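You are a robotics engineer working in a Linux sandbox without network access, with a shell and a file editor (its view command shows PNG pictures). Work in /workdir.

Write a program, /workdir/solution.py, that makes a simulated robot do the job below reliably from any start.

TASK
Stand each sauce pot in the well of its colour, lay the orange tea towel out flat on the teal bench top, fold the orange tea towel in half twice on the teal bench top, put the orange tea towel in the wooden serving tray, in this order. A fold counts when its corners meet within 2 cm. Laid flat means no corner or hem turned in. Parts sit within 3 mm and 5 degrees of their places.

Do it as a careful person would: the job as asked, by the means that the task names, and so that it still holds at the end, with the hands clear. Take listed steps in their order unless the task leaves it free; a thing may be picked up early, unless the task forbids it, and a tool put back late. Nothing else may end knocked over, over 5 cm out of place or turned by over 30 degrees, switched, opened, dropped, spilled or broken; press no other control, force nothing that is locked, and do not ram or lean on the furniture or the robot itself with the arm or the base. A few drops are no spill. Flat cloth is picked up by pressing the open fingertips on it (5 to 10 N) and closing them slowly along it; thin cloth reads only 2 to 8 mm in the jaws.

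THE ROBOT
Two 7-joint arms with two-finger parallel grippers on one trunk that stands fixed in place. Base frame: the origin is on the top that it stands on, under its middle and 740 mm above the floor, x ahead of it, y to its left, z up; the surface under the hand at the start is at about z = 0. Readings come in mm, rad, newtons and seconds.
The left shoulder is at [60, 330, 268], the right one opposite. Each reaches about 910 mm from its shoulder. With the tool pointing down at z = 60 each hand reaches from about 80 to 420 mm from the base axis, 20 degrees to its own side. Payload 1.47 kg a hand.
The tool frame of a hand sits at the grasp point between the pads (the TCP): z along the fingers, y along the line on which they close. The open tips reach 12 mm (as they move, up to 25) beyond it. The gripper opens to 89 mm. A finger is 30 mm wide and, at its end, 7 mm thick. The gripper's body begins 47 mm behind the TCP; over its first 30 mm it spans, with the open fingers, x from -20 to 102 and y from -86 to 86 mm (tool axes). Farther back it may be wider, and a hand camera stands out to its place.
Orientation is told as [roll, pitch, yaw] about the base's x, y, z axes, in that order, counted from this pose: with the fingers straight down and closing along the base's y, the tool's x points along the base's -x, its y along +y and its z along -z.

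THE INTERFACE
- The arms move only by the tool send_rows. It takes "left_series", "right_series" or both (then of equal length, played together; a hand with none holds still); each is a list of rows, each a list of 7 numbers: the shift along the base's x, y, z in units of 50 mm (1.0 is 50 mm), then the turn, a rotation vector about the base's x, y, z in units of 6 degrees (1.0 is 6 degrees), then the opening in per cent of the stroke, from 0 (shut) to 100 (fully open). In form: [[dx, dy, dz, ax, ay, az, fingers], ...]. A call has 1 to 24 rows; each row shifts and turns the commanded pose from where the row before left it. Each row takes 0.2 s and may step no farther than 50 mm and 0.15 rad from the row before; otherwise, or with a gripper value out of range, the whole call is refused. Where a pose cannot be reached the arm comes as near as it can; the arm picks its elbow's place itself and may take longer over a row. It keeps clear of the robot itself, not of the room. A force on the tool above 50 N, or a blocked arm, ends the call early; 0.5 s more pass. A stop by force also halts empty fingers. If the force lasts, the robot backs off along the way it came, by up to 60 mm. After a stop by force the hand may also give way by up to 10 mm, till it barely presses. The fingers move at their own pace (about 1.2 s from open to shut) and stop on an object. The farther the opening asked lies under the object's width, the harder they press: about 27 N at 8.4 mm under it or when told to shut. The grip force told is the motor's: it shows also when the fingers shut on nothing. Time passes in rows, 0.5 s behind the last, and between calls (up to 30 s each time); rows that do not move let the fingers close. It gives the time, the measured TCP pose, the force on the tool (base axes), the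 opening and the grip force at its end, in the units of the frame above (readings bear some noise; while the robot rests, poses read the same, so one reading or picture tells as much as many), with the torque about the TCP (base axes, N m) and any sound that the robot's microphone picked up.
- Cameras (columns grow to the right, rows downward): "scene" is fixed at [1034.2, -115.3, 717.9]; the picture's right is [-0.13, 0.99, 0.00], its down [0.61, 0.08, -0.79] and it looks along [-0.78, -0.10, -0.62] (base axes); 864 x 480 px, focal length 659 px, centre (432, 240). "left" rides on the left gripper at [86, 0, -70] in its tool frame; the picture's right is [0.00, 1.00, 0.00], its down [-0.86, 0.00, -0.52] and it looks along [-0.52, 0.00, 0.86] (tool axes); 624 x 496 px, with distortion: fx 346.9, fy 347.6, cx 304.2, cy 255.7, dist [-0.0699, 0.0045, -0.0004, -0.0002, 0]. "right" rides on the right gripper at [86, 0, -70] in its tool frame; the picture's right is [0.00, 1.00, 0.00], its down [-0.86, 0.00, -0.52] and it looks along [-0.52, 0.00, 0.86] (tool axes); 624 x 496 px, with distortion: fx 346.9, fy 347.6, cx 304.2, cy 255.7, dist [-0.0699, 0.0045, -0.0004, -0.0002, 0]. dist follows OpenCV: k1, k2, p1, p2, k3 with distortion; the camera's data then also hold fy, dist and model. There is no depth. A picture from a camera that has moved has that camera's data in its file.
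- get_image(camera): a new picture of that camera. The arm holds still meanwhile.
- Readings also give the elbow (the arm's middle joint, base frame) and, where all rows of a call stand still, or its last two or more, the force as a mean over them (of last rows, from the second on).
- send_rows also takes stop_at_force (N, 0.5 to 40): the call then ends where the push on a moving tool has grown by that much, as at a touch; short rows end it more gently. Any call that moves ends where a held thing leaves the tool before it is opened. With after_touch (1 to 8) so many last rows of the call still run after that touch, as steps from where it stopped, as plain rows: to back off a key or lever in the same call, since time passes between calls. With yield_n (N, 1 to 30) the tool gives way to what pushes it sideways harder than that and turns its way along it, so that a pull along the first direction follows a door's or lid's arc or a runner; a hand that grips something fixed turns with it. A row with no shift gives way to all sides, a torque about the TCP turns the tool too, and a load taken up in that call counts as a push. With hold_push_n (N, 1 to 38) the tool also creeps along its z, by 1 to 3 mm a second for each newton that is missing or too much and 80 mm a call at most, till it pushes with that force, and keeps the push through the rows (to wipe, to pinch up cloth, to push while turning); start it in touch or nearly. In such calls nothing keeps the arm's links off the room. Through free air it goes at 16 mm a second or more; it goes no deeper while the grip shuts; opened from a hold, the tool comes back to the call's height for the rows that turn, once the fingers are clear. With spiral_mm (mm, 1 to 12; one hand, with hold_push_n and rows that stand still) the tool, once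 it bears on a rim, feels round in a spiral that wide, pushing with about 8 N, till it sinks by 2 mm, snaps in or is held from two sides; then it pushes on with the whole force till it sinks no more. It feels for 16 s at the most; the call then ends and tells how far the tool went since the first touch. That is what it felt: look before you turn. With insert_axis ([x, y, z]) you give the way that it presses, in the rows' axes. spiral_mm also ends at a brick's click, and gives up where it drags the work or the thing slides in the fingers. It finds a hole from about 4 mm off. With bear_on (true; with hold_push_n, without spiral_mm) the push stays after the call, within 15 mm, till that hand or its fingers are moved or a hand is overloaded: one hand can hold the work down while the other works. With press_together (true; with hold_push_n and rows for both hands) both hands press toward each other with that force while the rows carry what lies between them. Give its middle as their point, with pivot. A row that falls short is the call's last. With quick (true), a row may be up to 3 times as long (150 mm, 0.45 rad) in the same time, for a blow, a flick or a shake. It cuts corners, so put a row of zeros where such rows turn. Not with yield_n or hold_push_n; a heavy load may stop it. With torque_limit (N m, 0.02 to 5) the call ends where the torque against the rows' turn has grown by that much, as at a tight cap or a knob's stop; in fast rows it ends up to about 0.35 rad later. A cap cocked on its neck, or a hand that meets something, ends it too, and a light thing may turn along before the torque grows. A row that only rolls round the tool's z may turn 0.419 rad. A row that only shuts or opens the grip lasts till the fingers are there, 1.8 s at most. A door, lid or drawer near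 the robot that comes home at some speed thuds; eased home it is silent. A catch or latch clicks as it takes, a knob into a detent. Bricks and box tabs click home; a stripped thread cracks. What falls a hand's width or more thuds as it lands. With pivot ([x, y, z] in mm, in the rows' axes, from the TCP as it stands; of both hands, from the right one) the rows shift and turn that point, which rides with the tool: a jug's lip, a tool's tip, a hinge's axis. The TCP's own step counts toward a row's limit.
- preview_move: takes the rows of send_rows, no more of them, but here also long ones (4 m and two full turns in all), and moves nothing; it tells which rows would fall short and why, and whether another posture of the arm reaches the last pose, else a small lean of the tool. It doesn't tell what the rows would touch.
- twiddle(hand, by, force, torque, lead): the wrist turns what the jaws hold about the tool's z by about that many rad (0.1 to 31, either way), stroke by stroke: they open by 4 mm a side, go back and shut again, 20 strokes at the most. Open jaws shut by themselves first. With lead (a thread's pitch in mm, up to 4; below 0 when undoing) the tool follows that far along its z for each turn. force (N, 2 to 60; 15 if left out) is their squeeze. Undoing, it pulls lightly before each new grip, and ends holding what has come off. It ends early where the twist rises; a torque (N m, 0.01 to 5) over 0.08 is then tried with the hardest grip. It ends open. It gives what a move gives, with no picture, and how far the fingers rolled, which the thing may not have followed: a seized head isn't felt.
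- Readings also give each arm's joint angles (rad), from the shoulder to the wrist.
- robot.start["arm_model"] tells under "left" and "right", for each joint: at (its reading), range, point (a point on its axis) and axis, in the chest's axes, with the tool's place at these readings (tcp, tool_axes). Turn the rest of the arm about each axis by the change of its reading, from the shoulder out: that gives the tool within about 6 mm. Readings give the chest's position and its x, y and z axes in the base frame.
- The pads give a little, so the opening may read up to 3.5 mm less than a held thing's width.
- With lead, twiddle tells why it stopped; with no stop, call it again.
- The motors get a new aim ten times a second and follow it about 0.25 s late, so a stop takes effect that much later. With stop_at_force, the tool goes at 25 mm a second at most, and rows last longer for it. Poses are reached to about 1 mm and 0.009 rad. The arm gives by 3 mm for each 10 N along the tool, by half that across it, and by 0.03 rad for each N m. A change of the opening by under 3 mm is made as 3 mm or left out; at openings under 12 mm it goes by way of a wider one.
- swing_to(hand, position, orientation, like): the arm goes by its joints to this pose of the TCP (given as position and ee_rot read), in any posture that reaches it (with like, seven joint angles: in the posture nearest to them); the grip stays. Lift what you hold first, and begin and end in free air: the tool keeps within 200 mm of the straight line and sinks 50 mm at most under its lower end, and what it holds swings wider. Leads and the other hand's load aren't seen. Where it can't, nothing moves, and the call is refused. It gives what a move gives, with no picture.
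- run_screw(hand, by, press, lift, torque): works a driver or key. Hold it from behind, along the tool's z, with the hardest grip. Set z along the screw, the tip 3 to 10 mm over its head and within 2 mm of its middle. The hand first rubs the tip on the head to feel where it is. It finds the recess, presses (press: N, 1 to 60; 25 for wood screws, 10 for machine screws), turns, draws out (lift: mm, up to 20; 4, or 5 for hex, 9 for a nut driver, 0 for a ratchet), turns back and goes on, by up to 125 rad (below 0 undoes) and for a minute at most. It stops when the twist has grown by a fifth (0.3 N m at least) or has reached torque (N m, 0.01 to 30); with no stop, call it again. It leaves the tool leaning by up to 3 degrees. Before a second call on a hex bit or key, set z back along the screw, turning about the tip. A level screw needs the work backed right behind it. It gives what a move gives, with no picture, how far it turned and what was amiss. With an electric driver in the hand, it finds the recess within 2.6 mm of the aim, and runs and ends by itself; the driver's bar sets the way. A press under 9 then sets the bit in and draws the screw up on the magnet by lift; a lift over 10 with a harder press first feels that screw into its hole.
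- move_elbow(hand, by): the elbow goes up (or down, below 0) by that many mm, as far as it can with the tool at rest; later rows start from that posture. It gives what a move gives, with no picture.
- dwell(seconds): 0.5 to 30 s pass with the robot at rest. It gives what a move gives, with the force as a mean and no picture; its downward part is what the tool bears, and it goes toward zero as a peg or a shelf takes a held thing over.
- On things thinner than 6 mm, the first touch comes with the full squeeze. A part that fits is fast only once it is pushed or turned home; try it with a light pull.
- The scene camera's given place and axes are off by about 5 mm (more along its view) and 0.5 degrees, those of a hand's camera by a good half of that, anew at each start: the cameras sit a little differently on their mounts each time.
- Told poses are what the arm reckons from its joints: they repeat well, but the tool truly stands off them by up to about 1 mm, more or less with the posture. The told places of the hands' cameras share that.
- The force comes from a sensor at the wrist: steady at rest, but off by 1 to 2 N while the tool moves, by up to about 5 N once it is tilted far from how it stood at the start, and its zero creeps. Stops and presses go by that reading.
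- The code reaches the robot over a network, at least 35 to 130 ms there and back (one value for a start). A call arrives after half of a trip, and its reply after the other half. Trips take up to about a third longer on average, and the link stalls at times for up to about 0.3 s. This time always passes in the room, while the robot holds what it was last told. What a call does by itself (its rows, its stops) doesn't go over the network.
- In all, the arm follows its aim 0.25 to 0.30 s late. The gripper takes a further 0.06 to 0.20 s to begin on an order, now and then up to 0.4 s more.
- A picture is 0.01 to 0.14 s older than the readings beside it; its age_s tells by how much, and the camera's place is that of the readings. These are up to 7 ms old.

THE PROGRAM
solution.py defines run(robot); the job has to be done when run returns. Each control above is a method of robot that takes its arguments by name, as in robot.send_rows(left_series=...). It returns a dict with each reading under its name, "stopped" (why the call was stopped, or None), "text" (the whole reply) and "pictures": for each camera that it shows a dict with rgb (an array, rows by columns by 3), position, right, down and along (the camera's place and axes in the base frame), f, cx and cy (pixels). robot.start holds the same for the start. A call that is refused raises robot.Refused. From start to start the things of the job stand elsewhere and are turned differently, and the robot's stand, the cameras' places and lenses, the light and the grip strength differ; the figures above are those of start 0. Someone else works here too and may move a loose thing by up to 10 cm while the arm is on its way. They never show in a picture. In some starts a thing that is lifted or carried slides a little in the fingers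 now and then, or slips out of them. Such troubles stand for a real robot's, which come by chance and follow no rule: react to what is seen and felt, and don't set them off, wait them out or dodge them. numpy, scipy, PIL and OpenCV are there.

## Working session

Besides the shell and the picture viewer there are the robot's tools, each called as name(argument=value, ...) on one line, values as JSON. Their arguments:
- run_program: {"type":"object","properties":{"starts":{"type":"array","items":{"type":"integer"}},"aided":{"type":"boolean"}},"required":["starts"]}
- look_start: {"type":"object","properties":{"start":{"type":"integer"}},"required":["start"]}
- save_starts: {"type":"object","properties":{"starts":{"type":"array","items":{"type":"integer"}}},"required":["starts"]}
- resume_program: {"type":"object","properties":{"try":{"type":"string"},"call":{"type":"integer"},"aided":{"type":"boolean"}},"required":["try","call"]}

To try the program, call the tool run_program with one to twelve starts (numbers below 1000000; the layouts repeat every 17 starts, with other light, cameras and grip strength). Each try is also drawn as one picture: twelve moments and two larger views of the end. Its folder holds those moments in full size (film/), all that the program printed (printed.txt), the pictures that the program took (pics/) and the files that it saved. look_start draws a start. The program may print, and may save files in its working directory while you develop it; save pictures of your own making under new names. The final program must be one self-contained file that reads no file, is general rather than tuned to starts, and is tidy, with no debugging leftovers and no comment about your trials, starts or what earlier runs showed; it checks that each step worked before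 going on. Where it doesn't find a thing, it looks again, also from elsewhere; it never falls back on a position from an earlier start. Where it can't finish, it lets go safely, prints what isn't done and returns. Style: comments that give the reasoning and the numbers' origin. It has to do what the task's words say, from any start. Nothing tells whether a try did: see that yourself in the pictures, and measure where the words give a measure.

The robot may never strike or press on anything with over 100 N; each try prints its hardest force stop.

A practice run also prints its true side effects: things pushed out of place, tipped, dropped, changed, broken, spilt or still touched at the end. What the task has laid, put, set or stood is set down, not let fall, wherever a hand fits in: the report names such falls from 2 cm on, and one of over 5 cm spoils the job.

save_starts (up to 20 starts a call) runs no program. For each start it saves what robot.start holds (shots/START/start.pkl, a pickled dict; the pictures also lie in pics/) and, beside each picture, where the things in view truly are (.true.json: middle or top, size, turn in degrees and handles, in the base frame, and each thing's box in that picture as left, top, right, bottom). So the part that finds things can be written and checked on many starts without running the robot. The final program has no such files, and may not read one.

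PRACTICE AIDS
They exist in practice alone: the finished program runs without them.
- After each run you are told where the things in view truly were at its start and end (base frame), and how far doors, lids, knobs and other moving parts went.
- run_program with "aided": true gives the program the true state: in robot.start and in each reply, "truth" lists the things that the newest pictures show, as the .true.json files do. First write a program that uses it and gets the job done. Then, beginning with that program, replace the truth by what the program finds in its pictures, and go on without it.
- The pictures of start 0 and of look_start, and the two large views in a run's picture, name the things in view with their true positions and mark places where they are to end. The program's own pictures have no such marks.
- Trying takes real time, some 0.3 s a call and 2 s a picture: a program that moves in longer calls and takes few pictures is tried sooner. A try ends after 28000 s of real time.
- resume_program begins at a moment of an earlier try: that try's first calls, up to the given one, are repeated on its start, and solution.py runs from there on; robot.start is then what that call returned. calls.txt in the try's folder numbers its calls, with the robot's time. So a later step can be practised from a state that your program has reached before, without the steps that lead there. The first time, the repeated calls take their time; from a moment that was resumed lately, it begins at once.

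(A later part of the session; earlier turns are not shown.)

View /workdir/v/a.png

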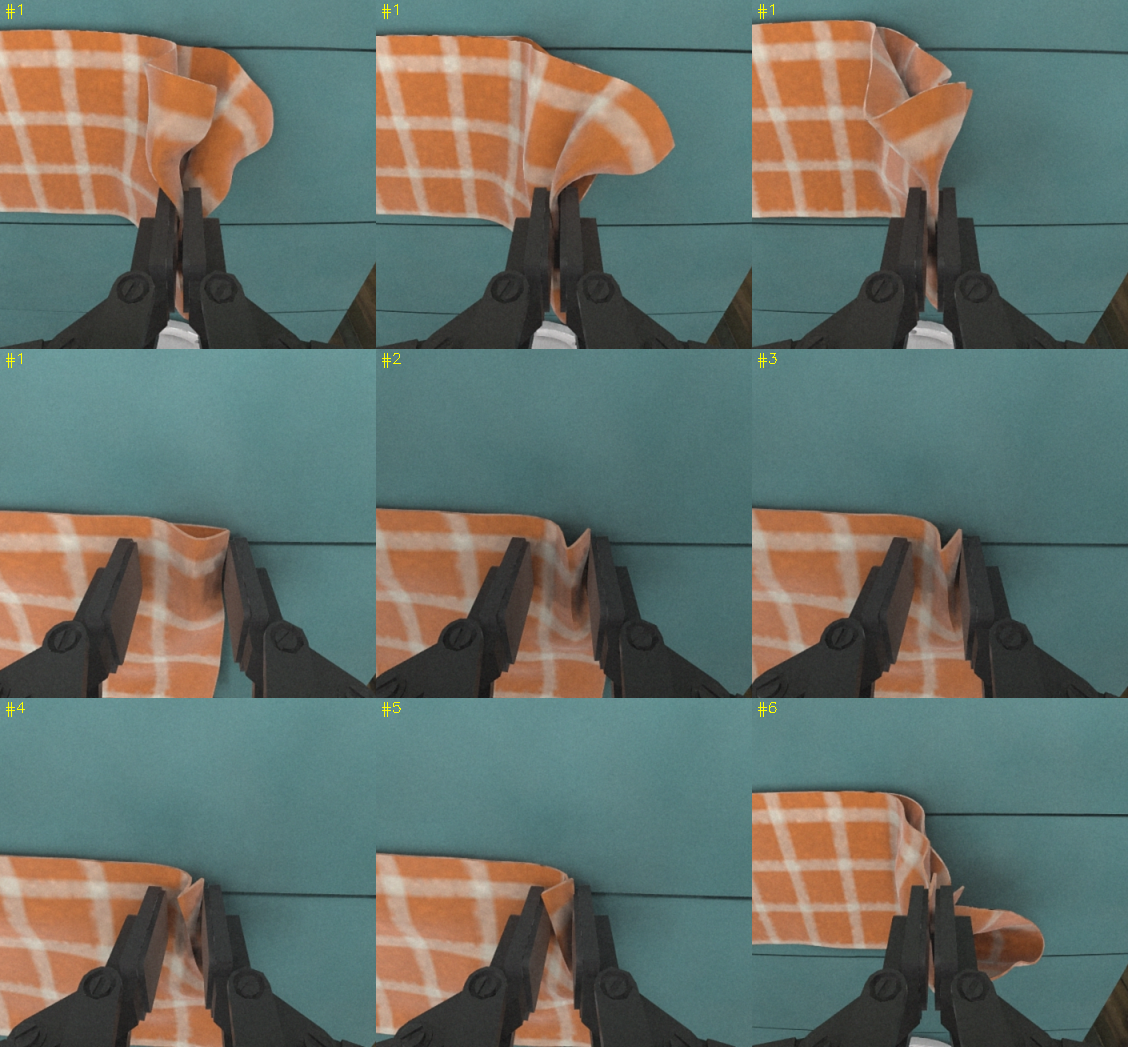

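```bash
cd /workdir; cat dev/p4_towel.py
```

```text
# ------------------------------------------------------------ handling cloth

AHEAD = np.array([1.0, 0.0])
PINCH_GAP = 40.0
# A pinch leaves a lasting kink in an edge that it takes along. So a hem is pinched a
# whole gap inside, and three finger half-widths from its end.
HEM_IN, END_IN = 40.0, 45.0


def dip_of(pose, way):
    """The angle by which the finger that is ahead along `way` stands lower than the other."""
    return pose.lean[1] * (-1 if way @ direction(pose.yaw + 90) > 0 else 1)


def dipped(pose, place, gap, way, dip):
    """The hand turned to that dip, with its lower fingertip at the height of `place`."""
    pose = Pose(place, pose.yaw, (pose.lean[0], dip_of(Pose(place, pose.yaw, (0, dip)), way)))
    return pose.moved((gap / 2 + 7) * abs(np.sin(np.radians(dip))) * UP - tip_length(gap) * pose.axes[:, 2])


class ClothHands(PotJob):
    """Pinching, lifting and laying. The lead hand is the one on the towel's side of
    the bench, the aid is the other. Places are those of the fingertips."""

    def choose_sides(self):
        if not self.heap:
            self.survey()
        if not self.heap:
            raise GiveUp("the towel was not found")
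        self.lead = "right" if self.heap[0][1] < self.tray.middle[1] else "left"
        self.aid = other(self.lead)
        self.side = np.array([0.0, np.sign(self.shoulder[self.lead][1])])
        self.yaw = heading(-self.side)   # both hands close across the towel's length
        self.last_seen, self.heap = np.array(self.heap[0][:2]), []   # no longer a thing to keep off
        self.middle = self.work_area()

    def tips(self, hand):
        pose = self.pose(hand)
        return pose.p + tip_length(self.opening(hand)) * pose.axes[:, 2]

    def tips_allowed(self, hand, place):
        """The robot keeps a hand 190 mm from the other arm's shoulder, and off its own foot."""
        return (dist(place[:2], self.shoulder[other(hand)][:2]) > (200 if place[2] > 130 else 188)
                and dist(place[:2], self.shoulder[hand][:2]) > 135)

    def tips_at(self, hand, place, yaw, gap=0.0):
        """The pose with the fingertips there that leans least, from or toward the shoulder."""
        if not self.tips_allowed(hand, place):
            return None
        outward = direction(self.bearing(hand, place))
        best, least = None, np.inf
        for lean in sorted(range(-44, 57, 4), key=abs):
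            if abs(lean) >= least:
                break
            pose = Pose.leaning(np.zeros(3), yaw, lean * outward)
            pose = pose.to(place - tip_length(gap) * pose.axes[:, 2])
            # Two hands on one cloth cannot stop to swivel, so the elbow needs room to drift.
            cost = abs(lean) + max(0.0, REAR_PLANNED + 70 - self.rear(hand, pose)) / 2
            if cost < least and self.in_reach(hand, pose):
                best, least = pose, cost
        return best

    def pinch_pose(self, hand, place, yaw, gap=PINCH_GAP):
        """The hand just over the cloth, in reach also 65 mm higher. It may lean a little,
        but only about the line on which it closes, so that both tips press alike."""
        for lean in (0, -7, 7, -14, 14, -21, 21) if self.tips_allowed(hand, at(place, 0)) else ():
            pose = Pose(np.zeros(3), yaw, (lean, 0))
            pose = pose.to(at(place, 10) - tip_length(gap) * pose.axes[:, 2])
            if self.in_reach(hand, pose) and self.in_reach(hand, pose.moved(65 * UP)) and self.clearance(pose, gap) > 3:
                return pose
        return None

    def either_way(self, hand, place, yaw, gap=PINCH_GAP):
        """The same for a pinch on its own, where a half turn of the hand makes no difference."""
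        poses = filter(None, (self.pinch_pose(hand, place, yaw + turn, gap) for turn in (0, 180)))
        return min(poses, key=lambda p: abs(p.lean[0]), default=None)

    def work_area(self):
        """The middle of the best place for the flat towel: inside the bench, clear of
        the tray and the arms' feet, and in easy reach of both hands."""
        def cramp(middle):
            flat = rectangle(middle, 0, np.array([SHORT, LONG]))
            start = middle + 160 * AHEAD
            swept = np.concatenate([np.linspace(p - LONG / 2 * self.side, p + LONG / 2 * self.side, 9)
                                    for p in np.linspace(start, middle - SHORT / 2 * AHEAD, 5)])
            margins = (depth_in(self.bench, flat).min() + 20, self.room_at(at(swept, 5)),
                       depth_in(self.bench, start) + 25, depth_in(self.bench, middle + 260 * self.side) + 20)
            return sum(max(0.0, 55 - m) ** 2 for m in margins) / 40

        def strain(middle):
            points = [at(middle + x * AHEAD, z) for x, z in ((180, 260), (-130, 5), (-145, 260), (140, 5))]
            goals = [(hand, point + at(s * self.side, 0)) for point in points
                     for hand, s in ((self.aid, -170), (self.lead, 155), (self.lead, 250))]
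            goals += [(hand, at(middle + s * self.side + x * AHEAD, z)) for x in (-110, 110) for z in (5, 70)
                      for hand, s in ((self.aid, -160), (self.lead, 160))]
            goals += [(self.lead, at(middle + x * AHEAD, 5)) for x in (-70, 70)]
            poses = [self.tips_at(hand, place, self.yaw) for hand, place in goals]
            return sum(60 if p is None else np.linalg.norm(p.lean) / (4 if p.p[2] < 150 else 8) for p in poses)

        places = [p for p in self.bench_places(15.0) if p[0] > 280 and -30 < p @ self.side < 520
                  and depth_in(self.bench, p) > SHORT / 2]
        costs = np.array([cramp(p) for p in places])
        best, least = None, np.inf
        for k in np.argsort(costs):
            if costs[k] >= least:
                break
            total = costs[k] + strain(places[k])
            best, least = (places[k], total) if total < least else (best, least)
        if best is None:
            raise GiveUp("no room was found to spread the towel")
        LOG("area", 1, best, least, cramp(best))
        return best

    def tip_poses(self, paths):
        """Poses that take the fingertips through way points, given for each hand as
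        (place, yaw); None if one of them is out of reach."""
        here = {h: np.r_[self.tips(h), self.pose(h).yaw] for h in paths}
        poses = {h: [] for h in paths}
        for goals in zip(*paths.values()):
            there = {h: np.r_[p, self.unwound(h, Pose(p, yaw)).yaw] for h, (p, yaw) in zip(paths, goals)}
            # The lean that keeps a pose in reach changes along the way.
            count = int(max(dist(here[h], there[h]) for h in paths) / 70) + 1
            for h in paths:
                poses[h] += [self.tips_at(h, x[:3], x[3], self.gap[h]) for x in np.linspace(here[h], there[h], count + 1)[1:]]
            here = there
        return poses if all(map(all, poses.values())) else None

    def go(self, paths, step=48.0, **options):
        """Moves the fingertips through such way points; tells whether they got there. An
        elbow is not swivelled while the cloth may be taut between the hands."""
        poses = self.tip_poses(paths)
        if poses is None:
            LOG("   UNREACHABLE", [(h, [p for p, _ in path]) for h, path in paths.items()])
            return False
        for hand in poses:
            if not self.has_cloth(other(hand)):
                self.prepare(hand, poses[hand])
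        return not self.move(poses, step, **options) and all(self.off(h, poses[h][-1]) < 15 for h in poses)

    def haul(self, paths, step=48.0):
        """The same with cloth in the hands; tells also whether they still have it."""
        return self.go(paths, step) and all(map(self.has_cloth, paths))

    def shifted(self, hands, *steps):
        """Way points for these hands alike, from (shift along the bench, height) pairs."""
        return {h: [(at(self.tips(h)[:2] + shift, z), self.pose(h).yaw) for shift, z in steps] for h in hands}

    def lift(self, hands, z, step=30.0):
        return self.go({h: [(at(self.tips(h), max(z, self.tips(h)[2])), self.pose(h).yaw)] for h in hands}, step)

    def has_cloth(self, hand):
        return self.gap[hand] == 0 and self.opening(hand) > 1.2   # one layer reads 2.5 mm

    def stand_off(self, hand):
        """Takes an empty hand just out of the towel's space, toward its own side."""
        outward = self.side if hand == self.lead else -self.side
        place = at((420, self.last_seen[1]) + 370 * outward, 230)
        if (self.tips(hand) - place)[:2] @ outward < -20:
            self.gap[hand] = PINCH_GAP
            goal = self.tips_at(hand, place, self.yaw, PINCH_GAP)
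            if goal is None or not self.travel(hand, goal):
                self.park(hand)

    def see_from(self, hand, place, distance, yaw=180.0, z=2.0):
        """The towel's outline from above that place; by default with the picture's long
        side along the towel's length."""
        self.gap[hand] = STROKE
        for turn, lean in itertools.product((0, 20, -20, 45, -45), (0, 12, -12, -24, -36)):
            twist = wrap(yaw + turn - self.bearing(hand, place) - 180)
            pose = self.viewpoint(hand, at(place, z), distance, twist, lean)
            if self.in_reach(hand, pose) and self.clearance(pose, STROKE) > 10 and self.travel(hand, pose):
                return self.outline_now(hand, z)
        self.park(hand)
        return None

    def outline_now(self, hand, z=2.0):
        seen = Outline(self.look(hand), self.bench, self.tray, z)
        LOG("  pic", "#%d" % self.pics, hand, "t", self.now["time"], seen.found and (seen.share, seen.box, seen.spans.min(1), seen.spans.max(1), seen.cuts, seen.free.mean()), TRUE(self, "towel"))
        return seen if seen.found else None

    def see_towel(self, distance=480.0, z=2.0):
        """The whole towel; it is looked for again if it is not, or only partly, in view."""
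        seen = None
        for attempt in range(3):
            self.stand_off(self.aid)
            seen = self.see_from(self.lead, self.last_seen, distance + 30 * attempt, z=z)
            if seen is not None:
                moved, self.last_seen = dist(seen.middle, self.last_seen), seen.middle
                if seen.free.mean() > 0.8 and moved < 70 or moved < 25:
                    return seen
            elif attempt < 2:
                self.survey()
                self.choose_sides()
        if seen is None:
            raise GiveUp("the towel was not found")
        return seen

    def come_down(self, poses, gap, seen=None):
        """Takes the hands to these poses from above. Just before, a look tells whether
        the towel still lies as it was `seen`, since someone may have moved it."""
        self.gap.update(dict.fromkeys(poses, gap))
        if not all(pose and self.travel(h, pose.moved(65 * UP)) for h, pose in poses.items()):
            LOG("   no come_down", [(h, p and p.p) for h, p in poses.items()])
            return False
        if seen is not None and not seen.still_fits(self.look(list(poses)[-1])):
            LOG("   MOVED")
            return False
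        return not self.move(poses, 20.0)

    def rub(self, hands, push, way, *steps):
        """Presses the tips down with that force, which takes a second, and keeps it through
        the steps. Each is (run along `way`, gap, dip, count of rows)."""
        series = {}
        for hand in hands:
            here = self.pose(hand)
            states = [np.array([0.0, self.gap[hand], dip_of(here, way)])] * 6
            for run, gap, dip, count in steps:
                states += list(np.linspace(states[-1], (states[-1][0] + run, gap, dip), count + 1)[1:])
            poses = [dipped(here, at(run * way, 0), gap, way, dip) for run, gap, dip in states]
            series[hand] = [row(a, b, state[1]) for a, b, state in zip(poses, poses[1:], states[1:])]
            self.gap[hand] = states[-1][1]
        return not self.send(series, hold_push_n=push)

    def close_on(self, hands, way=AHEAD, steps=((0.0, 0.0, 0.0, 4),), push=7.0):
        """Presses the open tips on the cloth and closes them slowly along it. Tells whether
        each hand then has cloth; if not, all let go."""
        self.rub(hands, push, way, *steps)
        LOG("  pinch", [(h, self.tips(h), self.pose(h).yaw, self.opening(h)) for h in hands], self.now["time"])
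        # Rows count from the arm's aim, which under a push lies up to 0.7 mm a newton too deep.
        self.move({h: self.pose(h).moved(0.8 * push * UP) for h in hands})
        caught = all(map(self.has_cloth, hands))
        if not caught:
            self.release(hands)
        return caught

    def pinch(self, poses, seen=None):
        return self.come_down(poses, PINCH_GAP, seen) and self.close_on(poses)

    def release(self, hands, slide=(0.0, 0.0), gap=44.0):
        """Opens the fingers, strokes the pinched ridge out along `slide`, and lifts."""
        if any(self.gap[h] == 0 for h in hands):
            self.grip(dict.fromkeys(hands, gap))
        if np.any(slide):
            any(self.go(self.shifted(hands, (part * slide, 7)), 16.0) for part in (1.0, 0.5))
        if not self.lift(hands, 85.0, 40.0):
            self.move({h: self.pose(h).moved(-50 * self.pose(h).axes[:, 2]) for h in hands}, 40.0)

    def drop_all(self):
        """Lowers whatever cloth the hands hold, if they can in the work area, and lets go."""
        held = [h for h in HANDS if self.gap[h] == 0]
        if not held:
            return
        if any(self.has_cloth(h) and self.tips(h)[2] > 45 for h in held):
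            shift = at(self.middle - np.mean([self.tips(h)[:2] for h in held], axis=0), 0)
            self.go({h: [(self.tips(h) + shift, self.pose(h).yaw)] for h in held})
        low = [h for h in held if self.has_cloth(h) and self.tips(h)[2] > 20]
        if low and self.room_at(np.array([at(self.tips(h), 18) for h in low])) > 25:
            self.go(self.shifted(low, (0.0, 18)), 30.0)
        self.release(held, gap=60.0)


# ------------------------------------------------------ laying the towel flat

def flaws(seen):
    """What the towel lacks to lie flat, in mm: of its length, its width and each corner.
    Flat cloth measures up to 11 mm under its size, and its corners up to 7 mm rounded;
    the least that a hem or a corner turns in is about 15 mm."""
    return np.r_[(LONG, SHORT) - seen.spans.min(axis=1) - 12, seen.cuts - 9].clip(0)


class Flatten(ClothHands):
    """Lifted near both ends of a long hem, the towel hangs flat and can be laid flat. In
    a heap these corners are not to be seen, so gravity finds them: the end that trails
    last is a corner, the end that trails last from a corner is the opposite one, and when
    the towel is laid from these two the other two stick out."""

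    def __init__(self, robot):
        super().__init__(robot)
        self.chance = np.random.default_rng(0)   # so that a repeated try differs a little
        self.trailed = False   # the towel lies as it was trailed, its best end toward the aid
< truncated lines 284-488 >
...here was one to try.
        Each remedy is tried once after a lay, a drag across the towel twice."""
        lacking = flaws(seen)
        if seen.share < 0.72 or lacking[1] > 70 or lacking[2:].max() > 45:
            return False
        sides = [(seen.frame[k], seen.frame[(k + 1) % 4]) for k in range(4)]
        remedies = []
        for flaw, pair in ((1, (0, 2)), (0, (1, 3))):
            # First by a true hem; of two, by the one that led the lay and has the pleat behind it.
            pair = sorted(pair, key=lambda k: (seen.hem_share(*sides[k], STRIPE_IN[1 - flaw]) < 0.5,
                                               -sum(self.lays[-1:]) * (sides[k][0] + sides[k][1])[0]))
            remedies += [(self.drag_out, *sides[k], lacking[flaw]) for k in pair * (1 + flaw) if lacking[flaw]]
        for k in np.nonzero(lacking[2:])[0]:
            remedies += [(self.stroke_corner, k), (self.drag_out, *sides[2 if k < 2 else 0], lacking[2 + k])]
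        tried = list(self.tidied)
        for remedy, *details in remedies:
            # A side or a corner is known again by the direction in which it lies.
            place = np.mean(details[:2], axis=0) if remedy == self.drag_out else seen.frame[details[0]]
            name = int(np.round(heading((place - seen.box[0]) / (SHORT, LONG)) / 45)) % 8
            if name in tried:
                tried.remove(name)
                continue
            self.tidied.append(name)
            if remedy(seen, *details):
                return True
        return False

    def flatten(self, seen):
        """One step toward a flat towel. Where lays from a hem lead nowhere, it starts afresh."""
        trailed, self.trailed = self.trailed, False
        if self.tidy(seen):
            return
        hem = len(self.lays) < (6 if seen.share > 0.8 else 3) and self.long_hem(seen)
        LOG("FLATTEN", "hem" if hem else "trailed" if trailed else "heap", self.now["time"])
        if hem:
            # A corner that stroking did not mend is turned under; on the other face it is on top.
            lacking = flaws(seen)
            if self.pinch(hem[0], seen):
                self.lay_by_hem(hem[1], turn_over=lacking[:2].max() < 8 and lacking[2:].any())
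            else:
                self.lays.append(hem[1])
        else:
            self.lays = []
            if self.take_end(self.lead, seen, self.best_end(seen, -self.side * trailed)) and self.trail():
                self.by_opposite_corners()


# ------------------------------------------------- folding and putting it away

# For taking an end of folded cloth. A layer under the fingers is this thick, by the roll
# at which they share a push.
EDGE_GAP, EDGE_PUSH, THICKNESS = 44.0, 18.0, 0.75
LAND, LEAN = 44.0, 42.0


def edge_dip(gap, drop):
    """The roll that keeps one fingertip so much lower than the other, up to 10 degrees."""
    return min(10.0, np.degrees(np.arcsin(min(1.0, drop / (gap + 7)))))


def is_folded(seen, times):
    """Whether the outline is that of the towel folded so many times. Where two corners
    miss each other by 20 mm, a side grows by half of that, or an end by all of it."""
    if times == 0:
        return not flaws(seen).any()
    size = np.array([LONG / times, SHORT / 2])
    return (np.all(seen.spans.max(axis=1) < size + (14, 12)) and np.all(seen.spans.min(axis=1) > size - 28)
            and seen.cuts.max() < 22)


class TowelJob(Flatten):
    """Folds the flat towel and puts it in the tray."""

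    def fold_lengthwise(self, seen):
        """Pinched at both ends of its middle line and lifted, the two halves hang side by
        side, and they stay so when the towel is laid down with a drag."""
        middle, yaw, size = seen.box
        along = direction(yaw) * np.sign(direction(yaw) @ self.side)
        poses = {}
        for hand, sign in ((self.aid, -1), (self.lead, 1)):
            rim = seen.points[(seen.points - middle) @ along * sign > size[0] / 2 - 60]
            across = (rim - middle) @ left_of(along)
            spot = middle + sign * (size[0] / 2 - 18) * along + (across.min() + across.max()) / 2 * left_of(along)
            poses[hand] = self.pinch_pose(hand, spot, heading(-along))
        if not self.pinch(poses, seen):
            return
        # The cloth hangs 125 mm. It is turned square to the bench on the way up.
        half = dist(*(self.tips(h)[:2] for h in HANDS)) / 2 * self.side
        crease = self.last_seen = self.middle - 67 * AHEAD

        def both(*steps):
            return {h: [(at(crease + back * AHEAD + sign * half, z), self.yaw) for back, z in steps]
                    for h, sign in ((self.aid, -1), (self.lead, 1))}

        if (self.lift(HANDS, 165.0, 25.0) and self.haul(both((170, 165)), 25.0)
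                and self.haul(both((150, 125), (0, 7)), 16.0)):
            self.release(HANDS, -45 * AHEAD, 32.0)
            self.last_seen = self.middle

    def edge_pose(self, hand, edge, inward, turn, layers):
        """The hand astride the middle of an end, its outer finger 6 mm beside the cloth and
        lower than the inner one by the cloth's thickness."""
        spot, drop = edge + (EDGE_GAP / 2 - 6) * inward, layers * THICKNESS
        pose = self.pinch_pose(hand, spot, heading(inward) + turn, EDGE_GAP)
        return pose and dipped(pose, at(spot, 8 + drop), EDGE_GAP, -inward, edge_dip(EDGE_GAP, drop))

    def pinch_edge(self, hand, pose, inward, layers, seen):
        """The hand slides as it closes, so that the inner finger pins all layers while the
        outer one sweeps them up. The lowest layer slips away unless both fingers press hard,
        and they share the push only within half a millimetre of roll. So the hand closes in
        steps, and each time the torque tells how to roll for three quarters on the inner one."""
        if not self.come_down({hand: pose}, EDGE_GAP, seen):
            return False
        here, gap, drop = self.pose(hand), EDGE_GAP, layers * THICKNESS
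        self.send({hand: [row(here, here, gap)] * 2})
        free = self.wrench(hand)

        def stance():
            return dipped(here, at((EDGE_GAP - gap) / 2 * inward, 0), gap, -inward, edge_dip(gap, drop))

        last = stance()
        stopped = self.send({hand: [row(last, last, gap)] * 7}, hold_push_n=EDGE_PUSH)
        trace = []
        for attempt in range(14):
            force, torque = self.wrench(hand) - free
            moment = 1000 * torque[:2] @ left_of(inward) + tip_length(gap) * force[:2] @ inward
            excess = np.clip(moment / max(force[2], 3.0) / (gap / 2 + 3.5), -1.3, 1.3) + 0.5
            trace.append('%.0f/%.2f:%.2f(%.0f)' % (self.opening(hand), drop, excess, force[2]))
            if stopped or gap < 16:
                break
            drop = max(0.0, drop - 0.35 * excess)
            gap -= 5.0 * (gap < EDGE_GAP or abs(excess) < 0.4 or attempt > 6)
            self.gap[hand], rows, last = gap, [row(last, stance(), gap)], stance()
            stopped = self.send({hand: rows + [row(last, last, gap)] * 3}, hold_push_n=EDGE_PUSH)
        LOG("  balance", " ".join(trace))
        return self.close_on([hand], -inward, [(-gap / 2, 0.0, edge_dip(gap, drop), 3)], push=EDGE_PUSH)

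    def fold_across(self, seen):
        """Takes the lead's end of the strip over to the other end, on a flat arc. The hand
        leans back as it lands, or the 38 mm in its fingers would stay bent upward."""
        way = -direction(seen.box[1]) * np.sign(direction(seen.box[1]) @ self.side)
        edge, far = seen.end(-way), seen.end(way)
        start, end = edge + 38 * way, far - LAND * way
        radius = dist(start, end) / 2
        turns = np.arange(20.0, 181.0, 20.0)
        arc = [at(start + radius * (1 - x) * way, 9 + 0.75 * radius * z) for x, z in direction(turns)]
        plans = []
        for hand, turn, lean in itertools.product(HANDS, (90, -90), (LEAN, 30.0, 20.0)):
            take = self.edge_pose(hand, edge, way, turn, 2)
            poses = [take and self.tips_at(hand, p, take.yaw) for p in arc]
            poses = [p and dipped(p, place, 0.0, way, lean * max(t - 90, 0) / 90) if t > 90 else p for p, place, t in zip(poses, arc, turns)]
            if all(p and self.in_reach(hand, p) and self.clearance(p, 30.0) > 12 for p in poses):
                cost = np.mean([abs(p.lean[0]) + abs(self.twist(hand, p)) / 20 for p in poses]) + np.linalg.norm(poses[0].lean)
                plans.append((cost - 2 * lean, hand, take, poses, lean))
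        if not plans:
            raise GiveUp("no hand reaches both ends of the towel to fold it")
        _, hand, take, poses, lean = min(plans, key=lambda p: p[0])
        LOG("FOLD", hand, edge, far, take.yaw, lean, self.now["time"])
        self.stand_off(other(hand))
        if self.pinch_edge(hand, take, way, 2, seen) and not self.move({hand: poses}, 25.0):
            DEBUG_LOOK(self, hand)
            self.last_seen = far - LONG / 4 * way
            self.gap[hand] = 26.0
            for run, z in ((0, 9), (45, 14), (60, 70)):
                self.move({hand: dipped(poses[-1], at(end + run * way, z), 26.0, way, lean)}, 12.0 if z < 20 else 30.0)
                DEBUG_LOOK(self, hand)

    def smooth(self, hand, end, way, yaw, z=0.0):
        """Unrolls an end that has stayed curled. The hand opens as it moves toward it, so that
        one finger pins the cloth while the other, a little higher, strokes to the end."""
        spot = end - 92 * way
        pose = self.pinch_pose(hand, spot, yaw, STROKE - 3)
        if pose and self.come_down({hand: dipped(pose, at(spot, z + 12), 0.0, way, -1.0)}, 0.0):
            self.rub([hand], 6.0, way, (43.0, 86.0, -1.0, 10))
            self.release([hand])

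    def put_in_tray(self, seen):
        """Held by the middle of its last crease, the folded towel hangs 160 mm and its layers
        stay together. It is laid along the tray, which is 30 mm longer than it. Tells whether
        it was lifted."""
        middle, yaw, size = seen.box
        inward = -direction(yaw) * np.sign(direction(yaw) @ self.side)
        edge = seen.end(-inward)
        up = [at(edge + run * inward, z) for run, z in ((85, 90), (180, 215), (180, 270))]
        plans = []
        for hand, sign, turn in itertools.product(HANDS, (-1, 1), (90, -90)):
            way = sign * direction(self.tray.yaw)
            take, yaw = self.edge_pose(hand, edge, inward, turn, 4), heading(-way) + turn
            end = self.tray.middle + 70 * way
            down = [at(end - run * way, FLOOR_Z + z) for run, z in ((165, 265), (165, 185), (152, 155), (0, 14))]
            poses = [take and self.tips_at(hand, p, y) for path, y in ((up, take and take.yaw), (down, yaw)) for p in path]
            if all(poses) and self.clearance(poses[-1].moved(25 * UP), EDGE_GAP) > 0:
                leans = [np.linalg.norm(p.lean) for p in [take] + poses]
                swing = abs(self.twist(hand, poses[3]) - self.twist(hand, take))
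                plans.append((2 * (leans[0] + leans[-1]) + np.mean(leans) + 8 * (sign > 0) + swing / 20, hand, take, yaw, down))
        if not plans:
            raise GiveUp("no hand reaches both the towel and the tray")
        _, hand, take, yaw, down = min(plans, key=lambda p: p[0])
        LOG("TRAY", hand, edge, take.yaw, yaw, down[-1], _, self.now["time"])
        self.park(other(hand))
        if not self.pinch_edge(hand, take, inward, 4, seen):
            return False
        if self.haul({hand: [(p, take.yaw) for p in up]}, 25.0):
            DEBUG_LOOK(self)
            self.load[hand] = np.array(list(itertools.product((-75, 75), (0,), (60, 130, 195))), float)
            over = self.travel(hand, self.tips_at(hand, down[0], yaw), 30.0)
            self.load[hand] = np.zeros((0, 3))
            DEBUG_LOOK(self)
            if over and self.haul({hand: [(p, yaw) for p in down[1:]]}, 14.0):
                DEBUG_LOOK(self, hand)
                self.release([hand])
        return True

    def see_tray(self):
        """The towel's outline in the tray, or None if it is not there."""
        hand = self.nearer_hand(self.tray.middle)
        view = self.look_at(hand, at(self.tray.middle, FLOOR_Z), 340.0)
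        seen = view and Outline(view, self.tray.box, None, FLOOR_Z + 8)
        LOG("  pic", "#%d" % self.pics, hand, "t", self.now["time"], seen and seen.found and (seen.share, seen.box, seen.spans.min(1), seen.spans.max(1), seen.cuts, depth_in(self.tray.box, seen.points).min()), TRUE(self, "towel"))
        return seen if seen and seen.found and seen.share > 0.04 else None

    def take_from_tray(self, seen):
        """Lifts a towel that did not land well back onto the bench."""
        spot = min(seen.cells, key=lambda p: dist(p, self.tray.middle))
        for hand in (self.lead, self.aid):
            low = self.tips_at(hand, at(spot, FLOOR_Z + 6), self.bearing(hand, spot) + 180, PINCH_GAP)
            self.gap[hand] = PINCH_GAP
            self.park(other(hand))
            if low and self.travel(hand, low.moved(90 * UP)):
                self.move({hand: low}, 6.0, stop_at_force=6.0)
                if self.close_on([hand]):
                    self.last_seen = self.middle - 80 * self.side
                    self.lift([hand], 420.0)
                    goal = self.tips_at(hand, at(self.last_seen, 420), self.bearing(hand, self.last_seen) + 180)
                    if goal and self.travel(hand, goal):
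                        self.go(self.shifted([hand], (0.0, 60)), 30.0)
                        self.go(self.shifted([hand], (0.0, 20)), 10.0, stop_at_force=6.0)
                        self.release([hand], gap=60.0)
                return

    def do_towel(self):
        """Each round looks at the towel and does what its state calls for. `folds` is the
        number of folds last seen done, -1 while the towel has not been seen flat."""
        self.choose_sides()
        folds = -1
        for _ in range(90):
            seen = self.see_towel(*[(480.0, 2.0), (460.0, 5.0), (330.0, 8.0), (330.0, 8.0)][folds + 1])
            folds = next((n for n in (folds + 1, folds) if 0 <= n <= 2 and is_folded(seen, n)), -1)
            LOG("STATE", folds, self.now["time"])
            if folds < 2:
                (self.flatten, self.fold_lengthwise, self.fold_across)[folds + 1](seen)
            else:
                self.stand_pots()   # they are looked at once more, and show where the tray is now
                self.heap = []
                if self.put_in_tray(seen):
                    self.drop_all()
                    seen = self.see_tray()
                    if seen and is_folded(seen, 2):
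                        LOG("END", self.now["time"], TRUE(self, "towel"))
                        return
                    if seen:
                        self.take_from_tray(seen)
            self.drop_all()
            DEBUG_LIMIT(self)
        raise GiveUp("the towel is not " + ("laid flat", "folded", "folded twice", "in the tray")[folds + 1])
```

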